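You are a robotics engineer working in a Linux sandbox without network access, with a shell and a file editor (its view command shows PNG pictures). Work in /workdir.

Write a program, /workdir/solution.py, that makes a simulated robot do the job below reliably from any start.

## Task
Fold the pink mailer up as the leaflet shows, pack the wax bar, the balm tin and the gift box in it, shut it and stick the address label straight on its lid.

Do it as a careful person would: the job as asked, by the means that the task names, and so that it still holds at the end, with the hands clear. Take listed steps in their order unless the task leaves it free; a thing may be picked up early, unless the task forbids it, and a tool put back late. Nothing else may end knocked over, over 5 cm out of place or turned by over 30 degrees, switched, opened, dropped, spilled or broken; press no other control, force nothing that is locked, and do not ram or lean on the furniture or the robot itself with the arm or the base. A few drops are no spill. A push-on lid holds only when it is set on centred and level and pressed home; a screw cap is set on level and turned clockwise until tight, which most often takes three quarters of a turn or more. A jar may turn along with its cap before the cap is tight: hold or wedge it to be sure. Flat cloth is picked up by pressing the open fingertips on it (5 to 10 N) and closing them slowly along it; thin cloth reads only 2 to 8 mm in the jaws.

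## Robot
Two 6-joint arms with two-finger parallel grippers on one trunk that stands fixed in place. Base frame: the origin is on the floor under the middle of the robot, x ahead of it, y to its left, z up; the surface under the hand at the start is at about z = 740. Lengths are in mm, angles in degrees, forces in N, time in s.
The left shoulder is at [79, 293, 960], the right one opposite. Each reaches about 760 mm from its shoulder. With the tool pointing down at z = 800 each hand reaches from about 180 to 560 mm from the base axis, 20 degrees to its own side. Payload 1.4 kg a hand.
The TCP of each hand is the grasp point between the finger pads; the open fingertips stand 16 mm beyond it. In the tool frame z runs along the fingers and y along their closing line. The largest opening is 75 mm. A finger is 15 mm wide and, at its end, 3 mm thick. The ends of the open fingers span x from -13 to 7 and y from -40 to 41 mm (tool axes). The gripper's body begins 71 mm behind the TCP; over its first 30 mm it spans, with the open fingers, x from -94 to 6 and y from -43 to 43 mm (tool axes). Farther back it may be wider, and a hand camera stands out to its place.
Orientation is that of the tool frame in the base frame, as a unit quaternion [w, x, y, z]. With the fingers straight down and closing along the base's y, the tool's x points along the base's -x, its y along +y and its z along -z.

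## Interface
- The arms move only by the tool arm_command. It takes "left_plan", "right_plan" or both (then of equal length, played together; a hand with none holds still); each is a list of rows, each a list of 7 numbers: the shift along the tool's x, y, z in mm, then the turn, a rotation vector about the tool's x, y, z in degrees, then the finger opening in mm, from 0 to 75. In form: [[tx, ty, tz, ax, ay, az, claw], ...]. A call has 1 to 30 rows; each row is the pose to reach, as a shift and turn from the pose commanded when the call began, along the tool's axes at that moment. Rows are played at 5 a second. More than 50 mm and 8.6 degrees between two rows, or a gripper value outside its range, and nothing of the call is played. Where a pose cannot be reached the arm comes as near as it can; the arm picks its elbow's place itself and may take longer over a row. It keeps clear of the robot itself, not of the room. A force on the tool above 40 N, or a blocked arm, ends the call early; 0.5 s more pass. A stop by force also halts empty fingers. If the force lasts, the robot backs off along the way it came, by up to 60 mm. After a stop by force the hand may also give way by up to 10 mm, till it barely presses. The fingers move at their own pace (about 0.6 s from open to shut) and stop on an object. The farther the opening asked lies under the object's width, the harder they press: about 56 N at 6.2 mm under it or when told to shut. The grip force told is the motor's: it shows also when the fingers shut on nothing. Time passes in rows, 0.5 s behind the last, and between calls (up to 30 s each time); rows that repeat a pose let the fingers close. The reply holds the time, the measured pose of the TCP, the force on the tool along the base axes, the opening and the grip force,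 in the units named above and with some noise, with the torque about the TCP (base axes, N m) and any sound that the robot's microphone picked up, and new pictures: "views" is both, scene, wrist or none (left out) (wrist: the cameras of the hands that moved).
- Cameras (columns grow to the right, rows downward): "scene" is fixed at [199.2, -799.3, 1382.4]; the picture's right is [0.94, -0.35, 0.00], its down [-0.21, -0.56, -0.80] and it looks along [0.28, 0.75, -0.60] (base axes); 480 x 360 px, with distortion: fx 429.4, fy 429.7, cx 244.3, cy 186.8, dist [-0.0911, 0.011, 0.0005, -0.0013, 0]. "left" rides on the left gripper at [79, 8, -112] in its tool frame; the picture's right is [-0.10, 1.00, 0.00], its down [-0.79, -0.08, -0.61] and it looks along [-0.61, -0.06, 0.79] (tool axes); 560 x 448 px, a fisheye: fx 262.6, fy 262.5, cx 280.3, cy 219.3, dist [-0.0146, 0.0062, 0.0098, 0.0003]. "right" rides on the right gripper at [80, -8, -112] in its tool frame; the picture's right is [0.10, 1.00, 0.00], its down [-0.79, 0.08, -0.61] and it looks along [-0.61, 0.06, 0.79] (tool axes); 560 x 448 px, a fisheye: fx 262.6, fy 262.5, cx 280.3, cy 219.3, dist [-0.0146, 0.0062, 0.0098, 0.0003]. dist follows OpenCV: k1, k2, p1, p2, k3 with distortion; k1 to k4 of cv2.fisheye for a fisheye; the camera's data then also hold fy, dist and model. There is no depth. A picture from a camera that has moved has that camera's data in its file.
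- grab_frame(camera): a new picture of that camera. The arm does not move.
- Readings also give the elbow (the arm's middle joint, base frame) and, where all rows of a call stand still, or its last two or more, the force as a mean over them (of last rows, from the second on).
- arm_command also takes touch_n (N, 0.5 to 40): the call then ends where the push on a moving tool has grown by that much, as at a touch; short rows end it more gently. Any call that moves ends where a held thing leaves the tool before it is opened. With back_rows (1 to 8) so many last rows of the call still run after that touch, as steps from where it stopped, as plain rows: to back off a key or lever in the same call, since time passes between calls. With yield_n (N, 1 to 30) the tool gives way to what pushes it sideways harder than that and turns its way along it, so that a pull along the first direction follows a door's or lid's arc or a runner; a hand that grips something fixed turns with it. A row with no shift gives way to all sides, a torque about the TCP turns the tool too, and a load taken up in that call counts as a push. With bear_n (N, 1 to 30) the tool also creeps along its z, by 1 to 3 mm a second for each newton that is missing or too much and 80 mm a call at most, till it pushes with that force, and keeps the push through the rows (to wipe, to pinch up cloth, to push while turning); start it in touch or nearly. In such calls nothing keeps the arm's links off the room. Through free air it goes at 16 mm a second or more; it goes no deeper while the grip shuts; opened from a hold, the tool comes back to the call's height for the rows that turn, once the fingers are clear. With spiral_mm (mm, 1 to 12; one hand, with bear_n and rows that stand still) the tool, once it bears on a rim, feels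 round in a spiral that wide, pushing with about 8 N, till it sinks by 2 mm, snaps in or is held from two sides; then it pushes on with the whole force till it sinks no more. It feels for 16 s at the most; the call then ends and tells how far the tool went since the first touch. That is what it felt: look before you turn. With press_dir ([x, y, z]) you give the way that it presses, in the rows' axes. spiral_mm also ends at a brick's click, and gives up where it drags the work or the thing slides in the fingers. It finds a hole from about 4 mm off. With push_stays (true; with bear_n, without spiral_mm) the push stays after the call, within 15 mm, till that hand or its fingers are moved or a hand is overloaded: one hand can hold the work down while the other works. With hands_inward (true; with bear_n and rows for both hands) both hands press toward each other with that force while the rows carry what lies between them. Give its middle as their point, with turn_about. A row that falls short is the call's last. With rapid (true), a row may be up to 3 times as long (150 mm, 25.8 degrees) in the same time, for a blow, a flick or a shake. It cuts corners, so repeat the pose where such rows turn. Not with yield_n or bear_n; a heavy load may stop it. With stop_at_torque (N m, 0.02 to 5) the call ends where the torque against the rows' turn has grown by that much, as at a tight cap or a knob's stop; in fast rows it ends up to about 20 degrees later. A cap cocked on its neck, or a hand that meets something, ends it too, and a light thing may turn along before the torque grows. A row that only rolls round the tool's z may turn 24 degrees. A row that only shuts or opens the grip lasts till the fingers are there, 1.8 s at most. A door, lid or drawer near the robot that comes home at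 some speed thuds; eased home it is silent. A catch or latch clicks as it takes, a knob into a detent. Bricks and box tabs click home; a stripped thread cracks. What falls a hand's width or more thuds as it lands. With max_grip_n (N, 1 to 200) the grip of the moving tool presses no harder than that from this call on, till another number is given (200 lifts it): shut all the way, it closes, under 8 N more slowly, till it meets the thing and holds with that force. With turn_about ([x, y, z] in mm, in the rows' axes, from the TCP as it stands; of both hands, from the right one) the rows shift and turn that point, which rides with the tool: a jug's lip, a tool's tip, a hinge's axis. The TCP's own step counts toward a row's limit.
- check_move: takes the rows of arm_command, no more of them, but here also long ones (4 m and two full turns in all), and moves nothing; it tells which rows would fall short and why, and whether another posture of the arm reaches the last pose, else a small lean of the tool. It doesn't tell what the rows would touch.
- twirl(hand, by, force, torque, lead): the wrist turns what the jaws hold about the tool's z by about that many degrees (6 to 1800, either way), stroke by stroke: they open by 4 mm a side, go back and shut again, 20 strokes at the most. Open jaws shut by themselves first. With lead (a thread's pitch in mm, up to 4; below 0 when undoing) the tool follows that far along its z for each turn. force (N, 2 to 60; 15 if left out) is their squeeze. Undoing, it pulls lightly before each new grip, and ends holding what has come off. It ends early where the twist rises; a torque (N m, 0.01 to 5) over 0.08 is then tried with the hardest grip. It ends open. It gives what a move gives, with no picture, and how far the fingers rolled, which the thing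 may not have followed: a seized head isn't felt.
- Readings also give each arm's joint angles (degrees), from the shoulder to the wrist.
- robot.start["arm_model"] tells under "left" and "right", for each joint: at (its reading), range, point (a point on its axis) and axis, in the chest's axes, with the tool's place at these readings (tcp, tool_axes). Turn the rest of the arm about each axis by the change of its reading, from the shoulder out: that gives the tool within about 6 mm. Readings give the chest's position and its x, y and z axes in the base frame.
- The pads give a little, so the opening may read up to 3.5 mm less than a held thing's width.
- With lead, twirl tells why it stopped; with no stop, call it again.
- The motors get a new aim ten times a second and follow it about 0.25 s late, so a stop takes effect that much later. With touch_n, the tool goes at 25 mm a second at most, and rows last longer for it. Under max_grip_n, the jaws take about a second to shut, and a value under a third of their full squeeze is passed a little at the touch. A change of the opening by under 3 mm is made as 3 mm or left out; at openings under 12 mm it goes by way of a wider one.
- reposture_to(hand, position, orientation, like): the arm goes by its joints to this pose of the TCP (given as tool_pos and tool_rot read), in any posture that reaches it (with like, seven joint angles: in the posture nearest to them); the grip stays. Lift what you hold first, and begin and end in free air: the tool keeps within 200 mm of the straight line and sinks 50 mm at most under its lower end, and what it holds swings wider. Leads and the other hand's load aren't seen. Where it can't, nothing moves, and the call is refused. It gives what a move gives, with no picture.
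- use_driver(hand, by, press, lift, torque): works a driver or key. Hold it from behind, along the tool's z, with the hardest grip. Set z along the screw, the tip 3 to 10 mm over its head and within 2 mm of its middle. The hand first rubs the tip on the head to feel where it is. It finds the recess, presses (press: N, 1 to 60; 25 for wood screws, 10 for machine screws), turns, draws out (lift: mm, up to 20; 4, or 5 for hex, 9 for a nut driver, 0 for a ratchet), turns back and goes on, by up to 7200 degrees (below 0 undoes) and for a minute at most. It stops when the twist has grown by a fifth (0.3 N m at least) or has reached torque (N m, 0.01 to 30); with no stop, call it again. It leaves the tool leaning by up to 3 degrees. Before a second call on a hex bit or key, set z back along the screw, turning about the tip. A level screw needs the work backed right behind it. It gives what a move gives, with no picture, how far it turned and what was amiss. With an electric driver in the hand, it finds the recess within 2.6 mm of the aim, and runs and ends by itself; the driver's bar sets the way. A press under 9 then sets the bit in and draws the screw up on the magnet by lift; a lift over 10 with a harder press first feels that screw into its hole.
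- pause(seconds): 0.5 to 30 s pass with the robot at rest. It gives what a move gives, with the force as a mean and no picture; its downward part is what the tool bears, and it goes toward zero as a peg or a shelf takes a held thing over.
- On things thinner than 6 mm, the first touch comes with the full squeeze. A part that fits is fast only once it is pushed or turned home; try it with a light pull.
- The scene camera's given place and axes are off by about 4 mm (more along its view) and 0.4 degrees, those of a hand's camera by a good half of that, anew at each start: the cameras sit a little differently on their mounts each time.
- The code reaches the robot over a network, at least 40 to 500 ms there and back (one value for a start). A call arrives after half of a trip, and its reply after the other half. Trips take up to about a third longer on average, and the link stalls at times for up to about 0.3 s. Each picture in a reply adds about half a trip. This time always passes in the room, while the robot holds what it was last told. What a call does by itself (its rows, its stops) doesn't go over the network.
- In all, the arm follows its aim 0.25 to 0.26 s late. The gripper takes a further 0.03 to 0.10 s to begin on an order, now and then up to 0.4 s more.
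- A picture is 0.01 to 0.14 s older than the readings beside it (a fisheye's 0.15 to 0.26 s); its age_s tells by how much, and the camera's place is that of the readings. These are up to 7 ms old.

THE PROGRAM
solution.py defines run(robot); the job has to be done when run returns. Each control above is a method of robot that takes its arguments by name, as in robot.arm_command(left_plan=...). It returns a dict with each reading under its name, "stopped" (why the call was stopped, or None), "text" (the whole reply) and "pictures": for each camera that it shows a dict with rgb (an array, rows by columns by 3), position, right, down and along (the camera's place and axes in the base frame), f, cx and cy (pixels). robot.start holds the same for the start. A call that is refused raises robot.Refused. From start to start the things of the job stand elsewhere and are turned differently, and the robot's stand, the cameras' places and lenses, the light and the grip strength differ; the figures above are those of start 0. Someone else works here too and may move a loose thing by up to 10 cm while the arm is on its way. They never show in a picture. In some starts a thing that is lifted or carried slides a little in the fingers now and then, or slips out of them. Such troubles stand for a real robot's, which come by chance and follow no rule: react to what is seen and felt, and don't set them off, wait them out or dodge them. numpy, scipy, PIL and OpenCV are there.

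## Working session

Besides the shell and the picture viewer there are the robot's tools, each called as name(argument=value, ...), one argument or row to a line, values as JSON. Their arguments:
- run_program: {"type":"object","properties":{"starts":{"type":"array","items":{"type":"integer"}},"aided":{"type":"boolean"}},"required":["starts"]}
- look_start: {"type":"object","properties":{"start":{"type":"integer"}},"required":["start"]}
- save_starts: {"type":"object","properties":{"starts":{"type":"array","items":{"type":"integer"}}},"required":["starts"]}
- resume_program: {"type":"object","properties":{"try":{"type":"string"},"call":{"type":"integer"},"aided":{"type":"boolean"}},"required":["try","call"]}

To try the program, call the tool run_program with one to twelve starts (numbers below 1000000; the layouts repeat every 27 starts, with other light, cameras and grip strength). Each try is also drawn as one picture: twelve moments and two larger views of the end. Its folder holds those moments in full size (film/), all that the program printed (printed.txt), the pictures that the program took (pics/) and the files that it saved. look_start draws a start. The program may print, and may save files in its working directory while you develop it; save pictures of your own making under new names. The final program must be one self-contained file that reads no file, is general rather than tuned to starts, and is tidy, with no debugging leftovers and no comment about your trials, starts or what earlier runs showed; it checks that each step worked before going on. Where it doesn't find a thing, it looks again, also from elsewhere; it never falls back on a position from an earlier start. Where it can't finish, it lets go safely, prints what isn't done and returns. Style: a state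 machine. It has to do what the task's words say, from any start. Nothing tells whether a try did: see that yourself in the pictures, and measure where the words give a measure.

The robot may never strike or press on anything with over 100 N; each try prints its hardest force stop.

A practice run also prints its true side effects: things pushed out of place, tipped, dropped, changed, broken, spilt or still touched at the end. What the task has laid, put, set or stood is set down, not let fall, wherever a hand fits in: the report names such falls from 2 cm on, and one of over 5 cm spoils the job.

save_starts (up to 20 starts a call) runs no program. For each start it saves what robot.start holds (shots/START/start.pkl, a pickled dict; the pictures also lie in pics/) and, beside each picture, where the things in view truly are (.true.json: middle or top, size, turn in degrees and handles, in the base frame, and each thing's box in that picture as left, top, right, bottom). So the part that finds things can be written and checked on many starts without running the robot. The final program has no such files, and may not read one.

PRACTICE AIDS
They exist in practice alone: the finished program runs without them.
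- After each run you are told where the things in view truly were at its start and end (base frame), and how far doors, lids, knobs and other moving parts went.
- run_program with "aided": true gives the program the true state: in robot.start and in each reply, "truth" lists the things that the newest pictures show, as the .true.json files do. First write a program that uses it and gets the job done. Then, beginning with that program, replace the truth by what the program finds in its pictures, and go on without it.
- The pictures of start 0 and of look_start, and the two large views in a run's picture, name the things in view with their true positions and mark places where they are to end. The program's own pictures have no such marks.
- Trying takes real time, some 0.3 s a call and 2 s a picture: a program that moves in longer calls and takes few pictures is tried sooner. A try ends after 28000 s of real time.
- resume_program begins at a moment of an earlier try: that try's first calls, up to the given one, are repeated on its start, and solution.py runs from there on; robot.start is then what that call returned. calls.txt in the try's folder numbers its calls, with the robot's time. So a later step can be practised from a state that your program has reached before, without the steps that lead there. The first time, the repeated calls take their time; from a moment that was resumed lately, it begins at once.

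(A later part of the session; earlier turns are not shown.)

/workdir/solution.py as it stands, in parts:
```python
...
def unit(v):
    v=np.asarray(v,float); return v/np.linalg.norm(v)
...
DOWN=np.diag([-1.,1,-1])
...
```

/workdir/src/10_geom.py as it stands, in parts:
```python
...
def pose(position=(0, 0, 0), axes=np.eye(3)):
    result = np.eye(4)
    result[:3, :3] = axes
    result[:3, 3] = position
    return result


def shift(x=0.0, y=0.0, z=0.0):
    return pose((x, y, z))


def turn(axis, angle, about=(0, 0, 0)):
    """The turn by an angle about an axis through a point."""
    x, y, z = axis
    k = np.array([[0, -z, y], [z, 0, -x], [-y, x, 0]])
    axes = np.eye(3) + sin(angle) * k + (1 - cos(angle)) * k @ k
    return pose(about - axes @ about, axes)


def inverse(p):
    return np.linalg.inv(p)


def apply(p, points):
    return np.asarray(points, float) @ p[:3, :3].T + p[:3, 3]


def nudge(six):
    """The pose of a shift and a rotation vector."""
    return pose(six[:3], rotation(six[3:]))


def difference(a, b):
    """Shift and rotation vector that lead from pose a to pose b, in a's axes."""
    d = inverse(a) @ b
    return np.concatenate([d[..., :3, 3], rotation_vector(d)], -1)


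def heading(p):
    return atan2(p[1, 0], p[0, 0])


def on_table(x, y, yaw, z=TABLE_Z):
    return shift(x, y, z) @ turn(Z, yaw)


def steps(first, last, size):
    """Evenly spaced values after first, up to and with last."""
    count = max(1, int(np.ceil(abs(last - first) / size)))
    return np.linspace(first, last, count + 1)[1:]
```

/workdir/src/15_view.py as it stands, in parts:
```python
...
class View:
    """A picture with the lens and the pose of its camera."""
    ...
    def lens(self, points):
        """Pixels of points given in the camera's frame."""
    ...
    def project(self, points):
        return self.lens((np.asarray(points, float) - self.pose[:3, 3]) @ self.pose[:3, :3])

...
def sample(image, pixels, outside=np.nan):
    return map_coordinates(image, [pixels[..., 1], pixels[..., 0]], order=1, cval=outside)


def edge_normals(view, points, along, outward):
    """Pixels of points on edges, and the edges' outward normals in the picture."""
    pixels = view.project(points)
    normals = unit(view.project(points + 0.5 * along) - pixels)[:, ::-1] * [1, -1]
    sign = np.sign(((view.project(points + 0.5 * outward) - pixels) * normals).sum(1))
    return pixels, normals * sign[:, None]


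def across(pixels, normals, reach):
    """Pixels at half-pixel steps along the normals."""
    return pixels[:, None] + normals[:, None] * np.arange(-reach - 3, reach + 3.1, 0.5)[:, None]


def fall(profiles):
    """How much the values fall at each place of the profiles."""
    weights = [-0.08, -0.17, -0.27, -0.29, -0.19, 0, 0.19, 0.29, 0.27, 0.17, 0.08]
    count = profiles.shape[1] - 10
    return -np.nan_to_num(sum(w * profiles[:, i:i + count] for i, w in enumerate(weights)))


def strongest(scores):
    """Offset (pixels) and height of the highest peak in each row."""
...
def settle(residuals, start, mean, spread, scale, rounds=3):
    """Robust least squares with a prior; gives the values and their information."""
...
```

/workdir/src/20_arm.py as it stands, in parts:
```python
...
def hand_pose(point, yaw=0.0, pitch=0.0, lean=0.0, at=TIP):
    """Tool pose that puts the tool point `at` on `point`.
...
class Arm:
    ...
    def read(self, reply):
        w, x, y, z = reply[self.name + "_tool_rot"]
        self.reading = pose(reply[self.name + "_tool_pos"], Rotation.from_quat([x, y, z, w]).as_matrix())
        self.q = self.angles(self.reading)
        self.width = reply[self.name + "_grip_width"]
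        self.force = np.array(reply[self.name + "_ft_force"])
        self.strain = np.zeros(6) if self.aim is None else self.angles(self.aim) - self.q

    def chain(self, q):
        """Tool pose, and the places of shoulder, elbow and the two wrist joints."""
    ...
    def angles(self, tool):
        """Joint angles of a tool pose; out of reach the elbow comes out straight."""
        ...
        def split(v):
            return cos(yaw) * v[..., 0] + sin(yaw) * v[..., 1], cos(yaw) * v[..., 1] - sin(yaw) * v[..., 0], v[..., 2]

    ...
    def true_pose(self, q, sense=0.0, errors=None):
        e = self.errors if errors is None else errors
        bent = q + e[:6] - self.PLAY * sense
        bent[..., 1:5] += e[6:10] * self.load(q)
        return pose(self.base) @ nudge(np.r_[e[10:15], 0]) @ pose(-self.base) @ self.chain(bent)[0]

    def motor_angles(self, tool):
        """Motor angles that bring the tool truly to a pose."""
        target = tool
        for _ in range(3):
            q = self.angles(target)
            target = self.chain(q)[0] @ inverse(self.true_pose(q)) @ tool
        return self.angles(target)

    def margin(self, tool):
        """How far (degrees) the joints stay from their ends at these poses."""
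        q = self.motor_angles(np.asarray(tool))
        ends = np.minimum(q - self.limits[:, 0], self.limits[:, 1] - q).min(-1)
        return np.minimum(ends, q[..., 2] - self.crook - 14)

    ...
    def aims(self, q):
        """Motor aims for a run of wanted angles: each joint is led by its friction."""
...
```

```bash
cd /workdir; cat > src/30_mailer.py <<'EOF'

# ---------------------------------------------------------------- the mailer
# Its frame lies on the table under the middle of its floor: x runs from the
# front wall to the lid, y to the left. Outlines are those of the flat blank.

CARD = 1.5
HALF_DEPTH, HALF_WIDTH, WALL = 56.5, 93.3, 65.0
LID_DEPTH, LID_HALF_WIDTH, EAR_AT = 109.1, 81.8, 90.0
SIDES = {1: "left", -1: "right"}


def _panels():
    """name -> (parent, point on the crease, crease axis, outline)."""
    def whole(half):
        return half + [(x, -y) for x, y in half[::-1]]

    rim = HALF_DEPTH + WALL
    lip = rim + LID_DEPTH
    table = {
        "floor": (None, (0, 0), Z, whole([(-HALF_DEPTH, HALF_WIDTH), (HALF_DEPTH, HALF_WIDTH)])),
        "front": ("floor", (-HALF_DEPTH, 0), Y,
                  whole([(-111, 2.5), (-114, 8), (-rim, 10.5), (-rim, EAR_AT), (-HALF_DEPTH, EAR_AT)])),
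        "back": ("floor", (HALF_DEPTH, 0), -Y, whole([(HALF_DEPTH, EAR_AT), (rim, EAR_AT)])),
        "lid": ("back", (rim, 0), -Y, whole([(rim, LID_HALF_WIDTH), (lip, LID_HALF_WIDTH)])),
        "tuck": ("lid", (lip, 0), -Y, whole([(lip, 77.4), (270, 77.1), (279, 74.3), (286, 67), (289, 58)])),
    }
    ear = [(58.8, EAR_AT), (59.1, 137.9), (62.6, 141.7), (102.9, 141.7), (117.1, 117), (119.3, EAR_AT)]
    wing = [(123.6, LID_HALF_WIDTH), (124.8, 89), (128.8, 100), (137.3, 112.3), (150.3, 124.6),
            (169.8, 137.5), (204.1, 137.5), (223.7, LID_HALF_WIDTH)]
    for side, name in SIDES.items():
        for part, parent, outline in [
            ("front ear", "front", [(-x, y) for x, y in ear[::-1]]),
            ("back ear", "back", ear),
            ("wing", "lid", wing),
            ("outer", "floor", [(-57.8, HALF_WIDTH), (-57.8, 158.3), (57.8, 158.3), (57.8, HALF_WIDTH)]),
            ("top", name + " outer", [(-54, 158.3), (-53.8, 165.2), (53.8, 165.2), (54, 158.3)]),
            ("inner", name + " top", [(-53.8, 165.2), (-50.9, 227.2), (50.9, 227.2), (53.8, 165.2)]),
        ]:
            table[f"{name} {part}"] = (parent, (0, side * outline[0][1]), side * X,
                                       [(x, side * y) for x, y in outline][::side])
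    return {name: (parent, np.r_[point, CARD / 2], axis, np.array([(x, y, CARD / 2) for x, y in outline]))
            for name, (parent, point, axis, outline) in table.items()}


PANELS = _panels()


def inside(outline, points):
    """Which points lie within a flat outline."""
    x, y = points[..., 0], points[..., 1]
    result = np.zeros(x.shape, bool)
    for a, b in zip(outline, np.roll(outline, 1, 0)):
        if a[1] != b[1]:
            result ^= ((a[1] > y) != (b[1] > y)) & (x < a[0] + (y - a[1]) * (b[0] - a[0]) / (b[1] - a[1]))
    return result


def edge_samples(outline, spacing=4.0):
    """Points along a clockwise outline, each with its tangent and outward direction."""
    rows = []
    for a, b in zip(outline, np.roll(outline, -1, 0)):
        length, along = np.linalg.norm(b - a), unit(b - a)
        count = int(max(length - 3, 0) / spacing)
        rows += [(a + along * (length / 2 + (i - (count - 1) / 2) * spacing), along, np.cross(Z, along))
                 for i in range(count)]
    return np.array(rows)


def _blank_edge():
    samples = np.vstack([edge_samples(panel[3]) for panel in PANELS.values()])
    for gap in (2, 6):
        beyond = samples[:, 0] + gap * samples[:, 2]
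        samples = samples[~np.any([inside(panel[3], beyond) for panel in PANELS.values()], 0)]
    samples[:, 0, 2] = CARD
    return samples


BLANK_EDGE = _blank_edge()


def placed(frame, samples):
    """Edge samples carried to a pose: points, tangents, outward directions."""
    turned = samples @ frame[:3, :3].T
    return turned[:, 0] + frame[:3, 3], turned[:, 1], turned[:, 2]


def panel_poses(frame, angles):
    poses = {"floor": frame}
    for name, (parent, point, axis, _) in PANELS.items():
        if parent:
            poses[name] = poses[parent] @ turn(axis, angles.get(name, 0.0), point)
    return poses


def pink_mask(view):
    red, _, blue = np.moveaxis(view.rgb, -1, 0)
    return (cv2.GaussianBlur(view.pink, (0, 0), 0.8) > 0.065) & (red > blue) & (blue > 0.5 * red) & (red > 85)


def find_blank(views):
    """Rough pose of the flat blank, and the share of it that was seen."""
    cell, half = 5.0, 64
    xs, ys = np.arange(-200, 1050, cell), np.arange(-750, 750, cell)
    grid = np.stack([*np.meshgrid(xs, ys, indexing="ij"), np.full((len(xs), len(ys)), TABLE_Z)], -1)
    votes = np.zeros(grid.shape[:2], np.float32)
    for view in views:
        votes += sample(np.where(pink_mask(view), 1.0, -1.0 * (view.light > 85)), view.project(grid), 0)
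    votes = np.clip(votes, -1, 1)
    best = (-1.0, None)
    for yaw in np.arange(-180, 180, 3.0):
        shape = np.zeros((2 * half + 1, 2 * half + 1), np.float32)
        for panel in PANELS.values():
            corners = apply(turn(Z, yaw), panel[3])[:, 1::-1] / cell + half
            cv2.fillPoly(shape, [np.round(corners).astype(np.int32)], 1)
        _, score, _, (j, i) = cv2.minMaxLoc(cv2.matchTemplate(votes, shape, cv2.TM_CCORR))
        if score / shape.sum() > best[0]:
            best = score / shape.sum(), on_table(xs[i + half], ys[j + half], yaw)
    return best[::-1]


def pink_edges(view, points, along, outward, reach):
    """Where pink ends near each edge point: pixels, normals and which were found."""
    pixels, normals = edge_normals(view, points, along, outward)
    line = across(pixels, normals, reach)
    light = sample(view.light, line, 0)
    not_the_hand = light[:, 10:] > 0.55 * light[:, :-10]
    offset, height = strongest(fall(sample(view.pink, line)) * not_the_hand * (light[:, :-10] > 60))
    return pixels + normals * offset[:, None], normals, height > 0.055


def camera_over_blank(view, blank):
    """The camera's pose in the flat blank's frame, with a root of its information."""
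    for reach in (36, 24, 12, 5, 3):
        points, along, outward = placed(blank, BLANK_EDGE)
        pixels, normals, found = pink_edges(view, points, along, outward, reach)
        local = apply(inverse(view.pose), points[found])

        def misses(six):
            return ((view.lens(apply(inverse(nudge(six)), local)) - pixels[found]) * normals[found]).sum(1)

        six, information = settle(misses, np.zeros(6), 0, [4, 4, 4, 1.5, 1.5, 1.5], reach / 5)
        view.pose = view.pose @ nudge(six)
    if np.sum(np.abs(misses(six)) < 0.7) < 90:
        return None
    covariance = np.linalg.inv(information) + np.diag([0.4] * 3 + [0.1] * 3)**2
    return inverse(blank) @ view.pose, np.linalg.cholesky(np.linalg.inv(covariance)).T


def finger_edges(opening):
    """Edge samples of the fingers' outer sides, as the hand's camera sees them."""
    rows = [((5.8, 0, 15.2), Y, Z)] * 4 * int(opening < 2)
    for z in np.r_[11:-11:-3, -17:-43:-3]:
        y, slope = (5.28 - 0.18 * z, -0.18) if z > -13 else (2.3 - 0.42 * z, -0.42)
        rows += [((5.8, side * (y + opening / 2), z), (0, side * slope, 1), side * Y) for side in SIDES]
    return np.array(rows, float).transpose(1, 0, 2)


def mount_from_fingers(arm, views):
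    """Shift of a hand's camera on its mount, from where the fingers show."""
    x = mean = np.array([0, 0, 0, -2.07])        # the last is the overlap of shut fingers

    def edges(view, x):
        view.pose = pose(x[:3]) @ arm.mount
        return finger_edges(view.opening if view.opening > 2 else min(x[3], 0))

    def misses(x):
        parts = []
        for view, pixels, normals, found in seen:
            points = edges(view, x)[0]
            parts.append(((view.project(points) - pixels) * normals).sum(1)[found])
        return np.hstack(parts)

    for reach in (12, 8, 4, 3):
        seen = []
        for view in views:
            pixels, normals = edge_normals(view, *edges(view, x))
            offset, height = strongest(-fall(sample(view.light, across(pixels, normals, reach))))
            seen.append((view, pixels + normals * offset[:, None], normals, height > 35))
        x = settle(misses, x, mean, [2.5, 2.5, 2.5, 0.4], reach / 6)[0]
    return x[:3]


def calibrate_arms(arms, sights, mounts, blank):
    """Set the arms' errors from camera poses over the blank; gives its pose and the misfit."""
    size = len(Arm.ERROR_MEAN)

    def misses(x):
        frame = blank @ shift(x[-3], x[-2]) @ turn(Z, x[-1])
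        parts = []
        for arm, errors in zip(arms, x[:-3].reshape(-1, size)):
            arm.errors = errors
            parts.append((errors[15:18] - mounts[arm]) / 0.5)
        for view, camera, root in sights:
            expected = view.arm.true_pose(view.q, view.slack) @ view.arm.true_mount
            parts.append(root @ difference(frame @ camera, expected))
        return np.hstack(parts)

    mean = np.r_[Arm.ERROR_MEAN, Arm.ERROR_MEAN, 0, 0, 0]
    spread = np.r_[Arm.ERROR_SPREAD, Arm.ERROR_SPREAD, 50, 50, 20]
    x = settle(misses, mean, mean, spread, 1000, 2)[0]
    x = settle(misses, x, mean, spread, 4, 2)[0]
    return blank @ shift(x[-3], x[-2]) @ turn(Z, x[-1]), np.sqrt(np.mean(misses(x)**2))

EOF
cat > src/40_motion.py <<'EOF'

# ---------------------------------------------------------------- moving

class Trouble(Exception):
    """A step did not go as it should."""


def line(first, last, stride=25.0, twist=5.0):
    """Poses after first that take the fingertips straight to last."""
    a, b = first @ pose(TIP), last @ pose(TIP)
    six = difference(a, b)
    count = max(np.linalg.norm(six[:3]) / stride, np.linalg.norm(six[3:]) / twist, 1e-6)
    return [a @ nudge(six * part) @ pose(-TIP) for part in steps(0, 1, 1 / count)]


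def route(poses, stride=25.0, twist=5.0):
    return [p for a, b in zip(poses, poses[1:]) for p in line(a, b, stride, twist)]


class Hands:
    """Moves both arms to true poses and takes pictures."""

    def __init__(self, robot):
        self.robot = robot
        self.left, self.right = self.arms = [Arm(name, robot.start) for name in ("left", "right")]
        self.reply = robot.start

    def call(self, control, **arguments):
        self.reply = getattr(self.robot, control)(**arguments)
        for arm in self.arms:
            arm.read(self.reply)
        return self.reply

    def look(self, arm):
        view = View(self.robot.grab_frame(camera=arm.name)["pictures"][arm.name])
        view.arm, view.q, view.slack, view.opening = arm, arm.q, arm.slack, arm.width
        view.told_mount = inverse(arm.reading) @ view.pose
        view.pose = arm.tool @ arm.true_mount
        return view

    def reposture(self, arm, tool):
        """Go to a pose by the joints; after this the arm's aim is known exactly."""
        q = arm.motor_angles(tool)
        arm.aim = arm.chain(q)[0]
        arm.wanted, arm.sense, arm.trim = q, np.zeros(6), np.zeros(6)
        x, y, z, w = Rotation.from_matrix(arm.aim[:3, :3]).as_quat().tolist()
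        self.call("reposture_to", hand=arm.name, position=arm.aim[:3, 3].tolist(),
                  orientation=[w, x, y, z], like=np.insert(q, 2, 0).tolist())

    def drive(self, plans, openings=None, **options):
        """Play runs of motor angles, one run for each arm that moves."""
        openings = openings or {}
        count = max(len(np.atleast_1d(run)) for run in [*plans.values(), *openings.values()])

        def padded(run):
            return np.asarray(run, float)[np.minimum(np.arange(count), len(run) - 1)]

        tracks = {}
        for arm in {**plans, **openings}:
            q = padded(plans.get(arm, [arm.wanted]))
            q = np.clip(q, arm.limits[:, 0] + 3, arm.limits[:, 1] - 3)
            tracks[arm] = [arm.aim, *arm.aims(q)], padded(np.atleast_1d(openings.get(arm, arm.opening)))
        rows = []
        for i in range(count):
            sixes = {arm: difference(aims[i], aims[i + 1]) for arm, (aims, _) in tracks.items()}
            size = max(max(np.linalg.norm(s[:3]) / 48, np.linalg.norm(s[3:]) / 8, 1e-6) for s in sixes.values())
            rows += [{arm: (aims[i] @ nudge(sixes[arm] * part), widths[i]) for arm, (aims, widths) in tracks.items()}
                     for part in steps(0, 1, 1 / size)]
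        for first in range(0, len(rows), 20):
            part = rows[first:first + 20]
            arguments = {arm.name + "_plan": [[*difference(arm.aim, row[arm][0]).tolist(), float(row[arm][1])]
                                              for row in part] for arm in tracks}
            for arm in tracks:
                arm.aim, arm.opening = part[-1][arm]
            reply = self.call("arm_command", **arguments, **options)
            if reply["stopped"] or "short by" in reply["text"]:
                raise Trouble(f"the arm was stopped: {reply['stopped']} {[l for l in reply['text'].splitlines() if 'short by' in l]}")

    def play(self, paths, openings=None, **options):
        """Play lists of true tool poses, five poses a second."""
        self.drive({arm: arm.motor_angles(np.array(path)) for arm, path in paths.items()}, openings, **options)

    def move(self, arm, *poses, opening=None, stride=25.0, twist=5.0, **options):
        """Take one hand through poses along straight lines."""
        self.play({arm: route([arm.goal, *poses], stride, twist)},
                  None if opening is None else {arm: opening}, **options)

    def swing(self, targets, openings=None):
        """Take hands to poses through free air, by the joints."""
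        plans = {}
        for arm, tool in targets.items():
            change = arm.motor_angles(tool) - arm.wanted
            size = np.abs(change / [4, 4, 5, 6, 6, 7]).max() + 1e-6
            plans[arm] = [arm.wanted + change * part for part in [*steps(0, 1, 1 / size), 1, 1]]
            arm.trim = np.zeros(6)
        self.drive(plans, openings)

    def refine(self, arm, tolerance=0.8, tries=4):
        """In free air: trim the aim until the fingertips are where they should be."""
        for _ in range(tries):
            if np.linalg.norm(apply(arm.tool, TIP) - apply(arm.goal, TIP)) < tolerance:
                break
            miss = arm.wanted - (arm.q - arm.PLAY * arm.slack)
            arm.trim = np.clip(arm.trim + miss, -2, 2)
            self.drive({arm: [arm.wanted]})

    def grip(self, arm, opening, **options):
        self.drive({}, {arm: [opening] * 2}, **options)

EOF
cat > src/50_job.py <<'EOF'

# ---------------------------------------------------------------- the job

class Base(Hands):

    def __init__(self, robot):
        super().__init__(robot)
        self.box = None
        self.angles = {}

    def rest_pose(self, arm):
        return hand_pose((330, arm.side * 400, 930), arm.side * 10, 10)

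    def find_mailer(self):
        views = [View(self.robot.start["pictures"]["scene"])]
        for arm in sorted(self.arms, key=lambda arm: arm.side * arm.reading[1, 3]):
            self.reposture(arm, hand_pose((310, arm.side * 170, 950), -arm.side * 35, 5))
        views += [self.look(arm) for arm in self.arms]
        self.box, share = find_blank(views)
        log('blank', self.box[:3, 3], heading(self.box), share)

    def calibrate(self):
        sights, mounts = [], {}
        for arm, other in (self.arms, self.arms[::-1]):
            views = []
            for i, (x, y, z, yaw, pitch, lean) in enumerate([
                    (-40, 130, 130, -30, 0, 0), (-80, 20, 110, 15, 20, -20), (-30, -20, 70, -45, 5, 10),
                    (60, 30, 120, -110, 25, 20), (130, 90, 80, -130, 0, 25), (40, 60, 60, -60, 35, -5),
                    (-100, 60, 70, -20, -10, -10), (10, 150, 70, -85, 15, 0)]):
                s = arm.side
                tool = hand_pose(self.box[:3, 3] + (x, s * y, z), s * yaw, pitch, s * lean)
                tool = self.reachable(arm, tool)
                self.swing({arm: tool, other: self.rest_pose(other)}, {arm: 0 if i % 3 == 2 else 75})
                view = self.look(arm)
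                views.append(view)
                fit = camera_over_blank(view, self.box)
                if fit:
                    sights.append((view, *fit))
            arm.mount = arm.mount @ nudge(np.mean([difference(arm.mount, view.told_mount) for view in views], 0))
            mounts[arm] = mount_from_fingers(arm, views)
            self.move(arm, shift(z=70) @ arm.goal)
        self.box, misfit = calibrate_arms(self.arms, sights, mounts, self.box)
        log('calibrated', len(sights), misfit, self.box[:3, 3], heading(self.box))
        for arm in self.arms:
            log(arm.errors, mounts[arm])

    def reachable(self, arm, tool, about=TIP, margin=6.0):
        """The pose, with the fingers swung away from the shoulder as far as the reach asks."""
        point = apply(tool, about)
        axis = unit(np.cross(point - arm.base, Z))
        options = np.array([turn(axis, angle, point) @ tool for angle in range(0, 60, 2)])
        margins = arm.margin(options)
        return options[np.argmax(np.minimum(margins, margin))]

EOF
cat > dev/devlib.py <<'EOF'
# ---- development only
import pickle, base64, zlib, time, traceback, json
np.set_printoptions(precision=1,suppress=True,linewidth=220)
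_LOG=open('log.txt','w')
def log(*a):
    print(*[round(float(x),2) if isinstance(x,(float,np.floating)) else x for x in a],file=_LOG,flush=True)
NAMES={'front wall':'front','back wall':'back','lid':'lid','tuck flap':'tuck'}
for _s in('left','right'):
    for _a,_b in(('front ear',)*2,('back ear',)*2,('lid wing','wing'),('outer wall','outer'),('wall top','top'),('inner wall','inner')): NAMES[f'{_s} {_a}']=f'{_s} {_b}'
class Rec:
    def __init__(s,robot,n=0):
        s.r=robot; s.start=robot.start; s.Refused=robot.Refused; s.n=n; s.truth={}; s.ang={}; s.job=None; s.fresh=[]; s.take(robot.start); s.pics=[]
    def take(s,r):
        s.fresh=[]
        for t in r.get('truth',[]):
            s.truth[t['name']]=t; k=NAMES.get(t['name'][12:])
            if k: s.ang[k]=t['now']; s.fresh.append(k)
    def __getattr__(s,n):
        def f(**kw):
            try: r=getattr(s.r,n)(**kw)
            finally: s.n+=1
            s.take(r)
            for l in r['text'].split('\n'):
                if not l.startswith(('clock','left_','right_','chest','taken')) and 'joints allow' not in l: log('  !',s.n,l)
            for c,p in r['pictures'].items():
                j=s.job
                s.pics.append(dict(n=s.n,cam=c,pic=p,truth=dict(s.truth),ang=dict(s.ang),fresh=s.fresh,state=j and pickle.dumps(state_of(j))))
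            return r
        return f
def state_of(j):
    d={k:v for k,v in j.__dict__.items() if k not in('robot','left','right','arms','reply')}
    d['_arms']=[dict(a.__dict__) for a in j.arms]; return d
def mark(j,name):
    pickle.dump((j.robot.n,state_of(j),j.robot.truth,j.robot.ang),open(f'state_{name}.pkl','wb')); log('== mark',name,j.robot.n,'t',j.reply.get('clock'))
def short(k): return ''.join(w[0].upper() for w in k.split()) if ' ' in k else k
def show(j,tag='',pic=None):
    r=j.robot
    for c in (pic or '').split(): r.grab_frame(camera=c)
    m=r.truth.get('pink mailer',{}); B=inverse(j.box)
    log(f'[{r.n}]',tag,m.get('centre'),m.get('yaw',-90)+90,m.get('tilt'),' '.join(f'{short(k)}={r.ang[k]:.0f}' for k in PANELS if k in r.fresh and abs(r.ang[k])>.5),
        '|',*[x for a in j.arms for x in (a.name[0],apply(B@a.tool,TIP),apply(B@a.tool,TIP)-apply(B@a.goal,TIP),'F',B[:3,:3]@a.force,f'w{a.width}')])
def run(robot):
    t0=time.time()
    if RESUME:
        n,st,truth,ang=pickle.loads(zlib.decompress(base64.b64decode(RESUME))); rec=Rec(robot,n); rec.truth={**truth,**rec.truth}; rec.ang={**ang,**rec.ang}
        j=Job.__new__(Job); j.arms=[Arm.__new__(Arm),Arm.__new__(Arm)]; j.left,j.right=j.arms
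        for a,d in zip(j.arms,st.pop('_arms')): a.__dict__.update(d)
        j.__dict__.update(st); j.robot=rec; j.reply=robot.start
    else:
        rec=Rec(robot); j=Job(rec)
    rec.job=j
    try: experiment(j)
    except Exception: log(traceback.format_exc()); print(traceback.format_exc()[-600:])
    log('real',time.time()-t0,'cpu',time.process_time(),'pics',len(rec.pics))
    pickle.dump(rec.pics,open('pics.pkl','wb'))
EOF
cat > dev/build.py <<'EOF'
#!/usr/bin/env python3
# build.py experiment.py [run mark]
import sys,glob,base64,zlib,pickle
src=''.join(open(f).read() for f in sorted(glob.glob('/workdir/src/*.py')))
res=None
if len(sys.argv)>2:
    b=open(glob.glob(f'/workdir/runs/{sys.argv[2]}*/state_{sys.argv[3]}.pkl')[0],'rb').read(); res=base64.b64encode(zlib.compress(b)).decode(); print('resume at call',pickle.loads(b)[0])
open('/workdir/solution.py','w').write(src+open('/workdir/dev/devlib.py').read()+f'RESUME={res!r}\n'+open(sys.argv[1]).read())
compile(open('/workdir/solution.py').read(),'solution.py','exec')
EOF
chmod +x dev/build.py; mkdir -p exp; cat > exp/e1.py <<'EOF'
Job=Base
def experiment(j):
    j.find_mailer(); j.calibrate(); L,R=j.arms
    j.swing({a:j.rest_pose(a) for a in j.arms}); mark(j,'cal')
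    rng=np.random.default_rng(0)
    for a in j.arms:
        for i in range(6):
            j.move(a,hand_pose(np.array([350,a.side*250,900])+rng.normal(size=3)*[30,30,5],-a.side*20,15+rng.normal()*5)); e=[apply(a.tool,TIP)-apply(a.goal,TIP)]; m=a.wanted-(a.q-a.PLAY*a.slack)
            for k in range(3): j.refine(a,0,1); e.append(apply(a.tool,TIP)-apply(a.goal,TIP))
            log(a.name,*e,m); a.trim*=0
    if abs(j.box[0,3]-362)<10 and heading(j.box)>0:
        for yaw,op in((0,75),(-90+20,75),(90,75),(90,0),(0,0)):
            j.swing({R:hand_pose((350,-150,800),yaw),L:hand_pose((370,0,900),-90,60)},{R:op,L:75}); j.look(L)
        for a,tg in ((R,hand_pose((350,-60,800),0)),(R,hand_pose((350,-60,800),90)),):
            j.swing({L:hand_pose((350,170,800),-heading(tg@DOWN)),R:tg},{L:0,R:0})
            rows=[[*difference(R.aim,shift(y=10*i)@R.aim).tolist(),0] for i in range(1,24)]
            j.robot.check_move(right_plan=rows)
EOF
dev/build.py exp/e1.py
```

```text
(no output)
```

run_program(
  starts=[0,13],
  aided=true,
)

```text
start 0: the program ran to its end; ended at 134 s after 103 calls; force stops 0; side effects: none; picture: runs/004_start0/film.png
truly, at the start (base frame, mm): pink mailer middle [362.0, -96.0, 741.0], turned -73.0 degrees; wax bar middle [435.0, 245.0, 753.0], turned -79.0 degrees; pink mailer inside top [366.0, -95.0, 743.0], turned -73.0 degrees; balm tin middle [350.0, 224.0, 753.0], turned -68.0 degrees; gift box middle [521.0, 266.0, 753.0], turned -72.0 degrees; address label middle [431.0, -420.0, 815.0], turned -54.0 degrees; pink mailer left inner wall middle [303.0, 92.0, 741.0], turned to 0.0 degrees (shut 90.0, open 0.0); order tray middle [435.0, 245.0, 744.0], turned -76.0 degrees; pink mailer left wall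 top middle [313.0, 58.0, 741.0], turned to 0.0 degrees (shut 90.0, open 0.0); pink mailer front wall middle [277.0, -123.0, 741.0], turned to 0.0 degrees (shut 90.0, open 0.0); pink mailer left back ear middle [411.0, 40.0, 741.0], turned to 0.0 degrees (shut 90.0, open 0.0); pink mailer left outer wall middle [324.0, 24.0, 741.0], turned to -0.0 degrees (shut 90.0, open 0.0); pink mailer right front ear middle [313.0, -232.0, 741.0], turned to -0.0 degrees (shut 90.0, open 0.0); pink mailer right outer wall middle [400.0, -216.0, 741.0], turned to -0.0 degrees (shut 90.0, open 0.0); pink mailer left lid wing middle [499.0, 58.0, 741.0], turned to 0.0 degrees (shut 90.0, open 0.0); pink mailer right wall top middle [410.0, -251.0, 741.0], turned to 0.0 degrees (shut 90.0, open 0.0)
truly, at the end (base frame, mm): pink mailer middle [362.0, -96.0, 741.0], turned -73.0 degrees; pink mailer inside top [366.0, -95.0, 743.0], turned -73.0 degrees; balm tin middle [350.0, 224.0, 753.0], turned -68.0 degrees; gift box middle [521.0, 266.0, 753.0], turned -72.0 degrees; address label middle [431.0, -420.0, 815.0], turned -54.0 degrees; pink mailer left outer wall middle [324.0, 24.0, 741.0], turned to -0.0 degrees (shut 90.0, open 0.0); pink mailer back wall middle [447.0, -70.0, 741.0], turned to -0.0 degrees (shut 90.0, open 0.0); pink mailer front wall middle [277.0, -123.0, 741.0], turned to 0.0 degrees (shut 90.0, open 0.0); pink mailer left inner wall middle [303.0, 92.0, 741.0], turned to 0.0 degrees (shut 90.0, open 0.0); order tray middle [435.0, 245.0, 744.0], turned -76.0 degrees; pink mailer left back ear middle [411.0, 40.0, 741.0], turned to 0.0 degrees (shut 90.0, open 0.0); pink mailer left front ear middle [244.0, -13.0, 741.0], turned to -0.0 degrees (shut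 90.0, open 0.0); pink mailer left wall top middle [313.0, 58.0, 741.0], turned to 0.0 degrees (shut 90.0, open 0.0); pink mailer right outer wall middle [400.0, -216.0, 741.0], turned to -0.0 degrees (shut 90.0, open 0.0); pink mailer right back ear middle [480.0, -180.0, 741.0], turned to 0.0 degrees (shut 90.0, open 0.0); pink mailer right front ear middle [313.0, -232.0, 741.0], turned to -0.0 degrees (shut 90.0, open 0.0)
truly, parts that move: pink mailer left inner wall turns from 90 (shut) to 0 (open) degrees: 0 at the start, 0 to 0 on the way, 0 at the end; pink mailer left wall top turns from 90 (shut) to 0 (open) degrees: 0 at the start, 0 to 0 on the way, 0 at the end; pink mailer front wall turns from 90 (shut) to 0 (open) degrees: 0 at the start, 0 to 0 on the way, 0 at the end; pink mailer left back ear turns from 90 (shut) to 0 (open) degrees: 0 at the start, 0 to 0 on the way, 0 at the end; pink mailer left outer wall turns from 90 (shut) to 0 (open) degrees: -0 at the start, -0 to -0 on the way, -0 at the end; pink mailer right front ear turns from 90 (shut) to 0 (open) degrees: -0 at the start, -0 to -0 on the way, -0 at the end; pink mailer right outer wall turns from 90 (shut) to 0 (open) degrees: -0 at the start, -0 to -0 on the way, -0 at the end; pink mailer left lid wing turns from 90 (shut) to 0 (open) degrees: 0 at the start, 0 to 0 on the way, 0 at the end
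g({L:hand_pose((350,170,800),-heading(tg@DOWN)),R:tg},{L:0,R:0})
    ~~~~~~~^^^^^^^^^^^^^^^^^^^^^^^^^^^^^^^^^^^^^^^^^^^^^^^^^^^^^^^^^^^^^^^
  File "solution.py", line 649, in swing
    self.drive(plans, openings)
    ~~~~~~~~~~^^^^^^^^^^^^^^^^^
  File "solution.py", line 630, in drive
    raise Trouble(f"the arm was stopped: {reply['stopped']} {[l for l in reply['text'].splitlines() if 'short by' in l]}")
<run_path>.Trouble: the arm was stopped: None ['left hand out of reach, approached as far as the arm can: row 11 (row 11: the arm would meet the other arm; short by 2.0 mm and 6.0 degrees)']

start 13: the program ran to its end; ended at 134 s after 88 calls; force stops 0; side effects: none; picture: runs/004_start13/film.png
truly, at the start (base frame, mm): pink mailer middle [380.0, -39.0, 741.0], turned -100.0 degrees; wax bar middle [434.0, 320.0, 753.0], turned -90.0 degrees; pink mailer inside top [384.0, -39.0, 743.0], turned -100.0 degrees; balm tin middle [346.0, 315.0, 753.0], turned -79.0 degrees; gift box middle [522.0, 325.0, 753.0], turned -83.0 degrees; address label middle [439.0, -390.0, 815.0], turned -100.0 degrees; pink mailer left inner wall middle [415.0, 155.0, 741.0], turned to 0.0 degrees (shut 90.0, open 0.0); pink mailer left wall top middle [409.0, 121.0, 741.0], turned to 0.0 degrees (shut 90.0, open 0.0); pink mailer left front ear middle [315.0, 90.0, 741.0], turned to -0.0 degrees (shut 90.0, open 0.0); order tray middle [434.0, 320.0, 744.0], turned -87.0 degrees; pink mailer left outer wall middle [403.0, 85.0, 741.0], turned to -0.0 degrees (shut 90.0, open 0.0); label feeder middle [476.0, -396.0, 777.0], turned -100.0 degrees; pink mailer left back ear middle [487.0, 59.0, 741.0], turned to 0.0 degrees (shut 90.0, open 0.0);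 pink mailer right inner wall middle [345.0, -233.0, 741.0], turned to 0.0 degrees (shut 90.0, open 0.0); pink mailer front wall middle [293.0, -23.0, 741.0], turned to 0.0 degrees (shut 90.0, open 0.0); pink mailer right wall top middle [351.0, -198.0, 741.0], turned to 0.0 degrees (shut 90.0, open 0.0)
truly, at the end (base frame, mm): pink mailer middle [380.0, -39.0, 741.0], turned -100.0 degrees; wax bar middle [434.0, 320.0, 753.0], turned -90.0 degrees; pink mailer inside top [384.0, -39.0, 743.0], turned -100.0 degrees; balm tin middle [346.0, 315.0, 753.0], turned -79.0 degrees; gift box middle [522.0, 325.0, 753.0], turned -83.0 degrees; address label middle [439.0, -390.0, 815.0], turned -100.0 degrees; pink mailer right inner wall middle [345.0, -233.0, 741.0], turned to 0.0 degrees (shut 90.0, open 0.0); pink mailer right wall top middle [351.0, -198.0, 741.0], turned to 0.0 degrees (shut 90.0, open 0.0); order tray middle [434.0, 320.0, 744.0], turned -87.0 degrees; pink mailer right outer wall middle [358.0, -163.0, 741.0], turned to -0.0 degrees (shut 90.0, open 0.0); pink mailer right back ear middle [446.0, -168.0, 741.0], turned to 0.0 degrees (shut 90.0, open 0.0); pink mailer left inner wall middle [415.0, 155.0, 741.0], turned to 0.0 degrees (shut 90.0, open 0.0); label feeder middle [476.0, -396.0, 777.0], turned -100.0 degrees; pink mailer right front ear middle [273.0, -136.0, 741.0], turned to -0.0 degrees (shut 90.0, open 0.0); pink mailer left wall top middle [409.0, 121.0, 741.0], turned to 0.0 degrees (shut 90.0, open 0.0); pink mailer left front ear middle [315.0, 90.0, 741.0], turned to -0.0 degrees (shut 90.0, open 0.0)
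truly, parts that move: pink mailer left inner wall turns from 90 (shut) to 0 (open) degrees: 0 at the start, 0 to 0 on the way, 0 at the end; pink mailer left wall top turns from 90 (shut) to 0 (open) degrees: 0 at the start, 0 to 0 on the way, 0 at the end; pink mailer left front ear turns from 90 (shut) to 0 (open) degrees: -0 at the start, -0 to -0 on the way, -0 at the end; pink mailer left outer wall turns from 90 (shut) to 0 (open) degrees: -0 at the start, -0 to -0 on the way, -0 at the end; pink mailer left back ear turns from 90 (shut) to 0 (open) degrees: 0 at the start, 0 to 0 on the way, 0 at the end; pink mailer right inner wall turns from 90 (shut) to 0 (open) degrees: 0 at the start, 0 to 0 on the way, 0 at the end; pink mailer front wall turns from 90 (shut) to 0 (open) degrees: 0 at the start, 0 to 0 on the way, 0 at the end; pink mailer right wall top turns from 90 (shut) to 0 (open) degrees: 0 at the start, 0 to 0 on the way, 0 at the end
```

```bash
cd /workdir; cat runs/004*/log.txt; tail -3 runs/004_start13/calls.txt
```

```text
blank [ 370. -100.  740.] 18.0 0.93
calibrated 16 0.74 [353.2 -96.7 740. ] 17.11
[ 0.  -0.2 -0.2  2.5 -1.1 -0.9  0.   0.   0.4  0.6  2.9 -0.5 -8.   0.2 -0.8  0.7 -1.9 -1.  -0.  -0.   0.1] [ 1.7 -1.8 -0.9]
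[-0.2 -0.3  1.   3.3 -0.6  1.5  0.1  0.   0.5  0.5 10.1  0.3 -5.7 -0.2 -1.1 -4.5  3.   3.5 -0.3  0.2  0.2] [-4.7  3.1  3.4]
== mark cal 40 t 64.1
left [-1.7 -1.5 -4.2] [ 0.7 -1.5 -5.1] [ 1.3 -1.6 -4.7] [ 1.7 -0.3 -3.3] [ 0.1 -1.   0.1 -0.3  0.5 -0.6]
left [-3.6  2.4  3.4] [3.4 0.2 3.9] [ 3.4 -1.4  0.2] [ 3.2 -0.5 -0.3] [ 0.3  0.9 -0.  -1.  -0.2 -0.4]
left [-0.8  0.5 -4.4] [-2.1  1.7 -4.1] [-0.1  1.4 -2.1] [-0.3  0.4  0.4] [ 0.1 -0.8 -0.2  0.2  0.1  0.4]
left [-0.4 -0.4  2.3] [-1.6 -0.1  1.3] [-2.3 -0.1 -0.2] [-2.8  0.2 -2.2] [ 0.   0.8 -0.1 -0.1  0.2  0.1]
left [-4.2 -0.6 -5.2] [ 0.4 -0.2 -3.8] [ 1.8 -0.7 -1.7] [ 2.4 -0.8 -0.4] [-0.4 -0.6 -0.4 -0.2 -0.2 -0.4]
left [-1.6 -0.7 -4.1] [-1.1 -0.8 -3.3] [-1.3 -0.3 -3.3] [-0.8  0.7  0.8] [ 0.3 -0.6 -0.3  0.2  0.7 -0. ]
right [-0.2  1.3 -4.1] [ 1.5  1.6 -2.5] [ 1.7  1.5 -2.2] [ 2.   1.2 -1.3] [ 0.1 -0.7 -0.1  0.3  0.5 -0.1]
right [-3.6 -1.3  3. ] [2.  1.7 0.4] [2.3 2.4 0.4] [-1.7  1.2 -1.6] [ 0.1  0.5  0.2 -1.2  0.1  0.2]
right [-2.8 -1.6 -2.1] [1.4 1.  1.2] [2.2 1.4 1.5] [2.6 1.8 2.2] [ 0.2 -0.1 -0.3 -0.3  0.1  0.3]
right [-2.9 -0.2  1.7] [1.5 0.7 2.3] [1.6 0.6 2.5] [1.6 0.3 1.6] [-0.2  0.5  0.  -0.8 -0.3 -0.3]
right [-0.  -0.  -3.1] [-1.8 -1.4 -2.8] [-1.4 -1.2 -1.7] [-1.7 -1.3 -1.6] [-0.  -0.6 -0.1  0.3  0.2  0.7]
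right [-4.2  0.  -4.4] [ 1.6  1.1 -2. ] [ 3.1  1.4 -1.2] [ 3.5  1.6 -0.9] [-0.5 -0.6 -0.1 -0.6 -0.8 -0.9]
  ! 102 right hand would fall short: row 10, 11, 12, 13, 14, 15, 16, 17, 18, 19, 20, 21, 22, 23 (row 10: the arm would meet the other arm; short by 12.0 mm and 0.0 degrees; no clear posture reaches the last pose from here)
  ! 103 left hand out of reach, approached as far as the arm can: row 11 (row 11: the arm would meet the other arm; short by 2.0 mm and 6.0 degrees)
Traceback (most recent call last):
  File "solution.py", line 768, in run
    try: experiment(j)
         ~~~~~~~~~~^^^
  File "solution.py", line 787, in experiment
    j.swing({L:hand_pose((350,170,800),-heading(tg@DOWN)),R:tg},{L:0,R:0})
    ~~~~~~~^^^^^^^^^^^^^^^^^^^^^^^^^^^^^^^^^^^^^^^^^^^^^^^^^^^^^^^^^^^^^^^
  File "solution.py", line 649, in swing
    self.drive(plans, openings)
    ~~~~~~~~~~^^^^^^^^^^^^^^^^^
  File "solution.py", line 630, in drive
    raise Trouble(f"the arm was stopped: {reply['stopped']} {[l for l in reply['text'].splitlines() if 'short by' in l]}")
<run_path>.Trouble: the arm was stopped: None ['left hand out of reach, approached as far as the arm can: row 11 (row 11: the arm would meet the other arm; short by 2.0 mm and 6.0 degrees)']

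real 101.19 cpu 2.6 pics 23
blank [380. -35. 740.] -9.0 0.83
calibrated 16 1.2 [382.1 -34.5 740. ] -10.22
[ 0.  -0.6  0.7 -0.1  0.1 -4.1  0.1  0.   0.2  0.5  5.1 -0.7 -4.6  0.1 -1.1  1.9 -1.2 -2.  -0.3 -0.1  0.1] [ 2.3 -1.  -2.3]
[-0.  -0.5 -0.3  1.1 -0.7  5.6  0.1  0.   0.2  0.5  6.8  0.6 -8.   0.1 -1.  -0.9  3.2 -0.3 -0.2  0.  -0.1] [-0.4  3.  -0.1]
== mark cal 40 t 77.8
left [-4.  -0.2 -1. ] [ 0.7 -2.1 -0.9] [ 1.3 -1.9 -1. ] [ 0.8 -1.1 -1.5] [-0.1 -0.1 -0.  -0.8  0.1  0. ]
left [-3.2  0.7  2. ] [ 1.4 -0.7  2. ] [ 1.7 -1.2  1.6] [ 1.6 -1.  -1.6] [-0.2  0.7 -0.1 -0.7 -0.6 -0.8]
left [-0.7  0.7 -4.3] [-1.1  1.  -2.3] [-0.3  0.5 -1.4] [-0.8 -0.7 -1.2] [ 0.1 -0.4 -0.6  0.6  0.3  0.7]
left [ 1.4 -1.   2.5] [-3.4 -0.2 -0.9] [-3.5  0.  -0.9] [-3.2  2.  -1. ] [-0.   0.2  0.4 -0.2  0.1 -0.2]
left [-3.6  0.8 -2.9] [ 2.2 -0.8 -2. ] [ 4.1 -1.4 -1.5] [ 5.1 -1.5  0.9] [-0.  -0.7  0.2 -0.9 -0.1 -0.2]
left [-2.8 -0.7 -3.8] [ 1.4 -0.6 -0.2] [ 0.4  1.  -0.3] [ 0.7  0.  -0.2] [-0.1  0.1 -1.   0.6 -0.  -0.5]
right [-2.7  1.  -2.3] [ 1.2  1.9 -0.3] [ 2.6  2.  -0.4] [ 3.1  1.4 -0.1] [ 0.1 -0.3 -0.2 -0.2  0.6  0.1]
right [-1.8 -0.5  2.5] [3.1 1.6 1.4] [2.9 2.2 0.2] [2.4 2.1 0.2] [-0.   0.3  0.3 -0.9 -0.1  0. ]
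right [-2.8 -0.5 -0.6] [1.6 1.8 0.4] [2.3 2.1 0.7] [2.7 2.8 1.1] [ 0.2  0.1 -0.2 -0.4  0.4  0.3]
right [-2.4 -0.9  1.8] [2.4 0.4 2.1] [3.4 0.8 2.2] [ 1.6  0.6 -0.5] [ 0.   0.5  0.1 -0.7 -0.2 -0.2]
right [ 0.3  0.9 -3.8] [-1.5 -0.8 -3.9] [-0.9 -0.8 -2.7] [-1.2 -0.9 -1.2] [-0.  -0.8 -0.2  0.5  0.4  0.8]
right [-4.  -1.2 -5.2] [ 1.1  0.9 -2.6] [ 2.6  0.8 -1.6] [ 3.2  0.6 -0.1] [-0.2 -0.5 -0.4 -0.3 -0.7 -0.8]
real 98.33 cpu 2.36 pics 18
86 131.9 s arm_command
87 132.9 s arm_command
88 134.0 s arm_command
```

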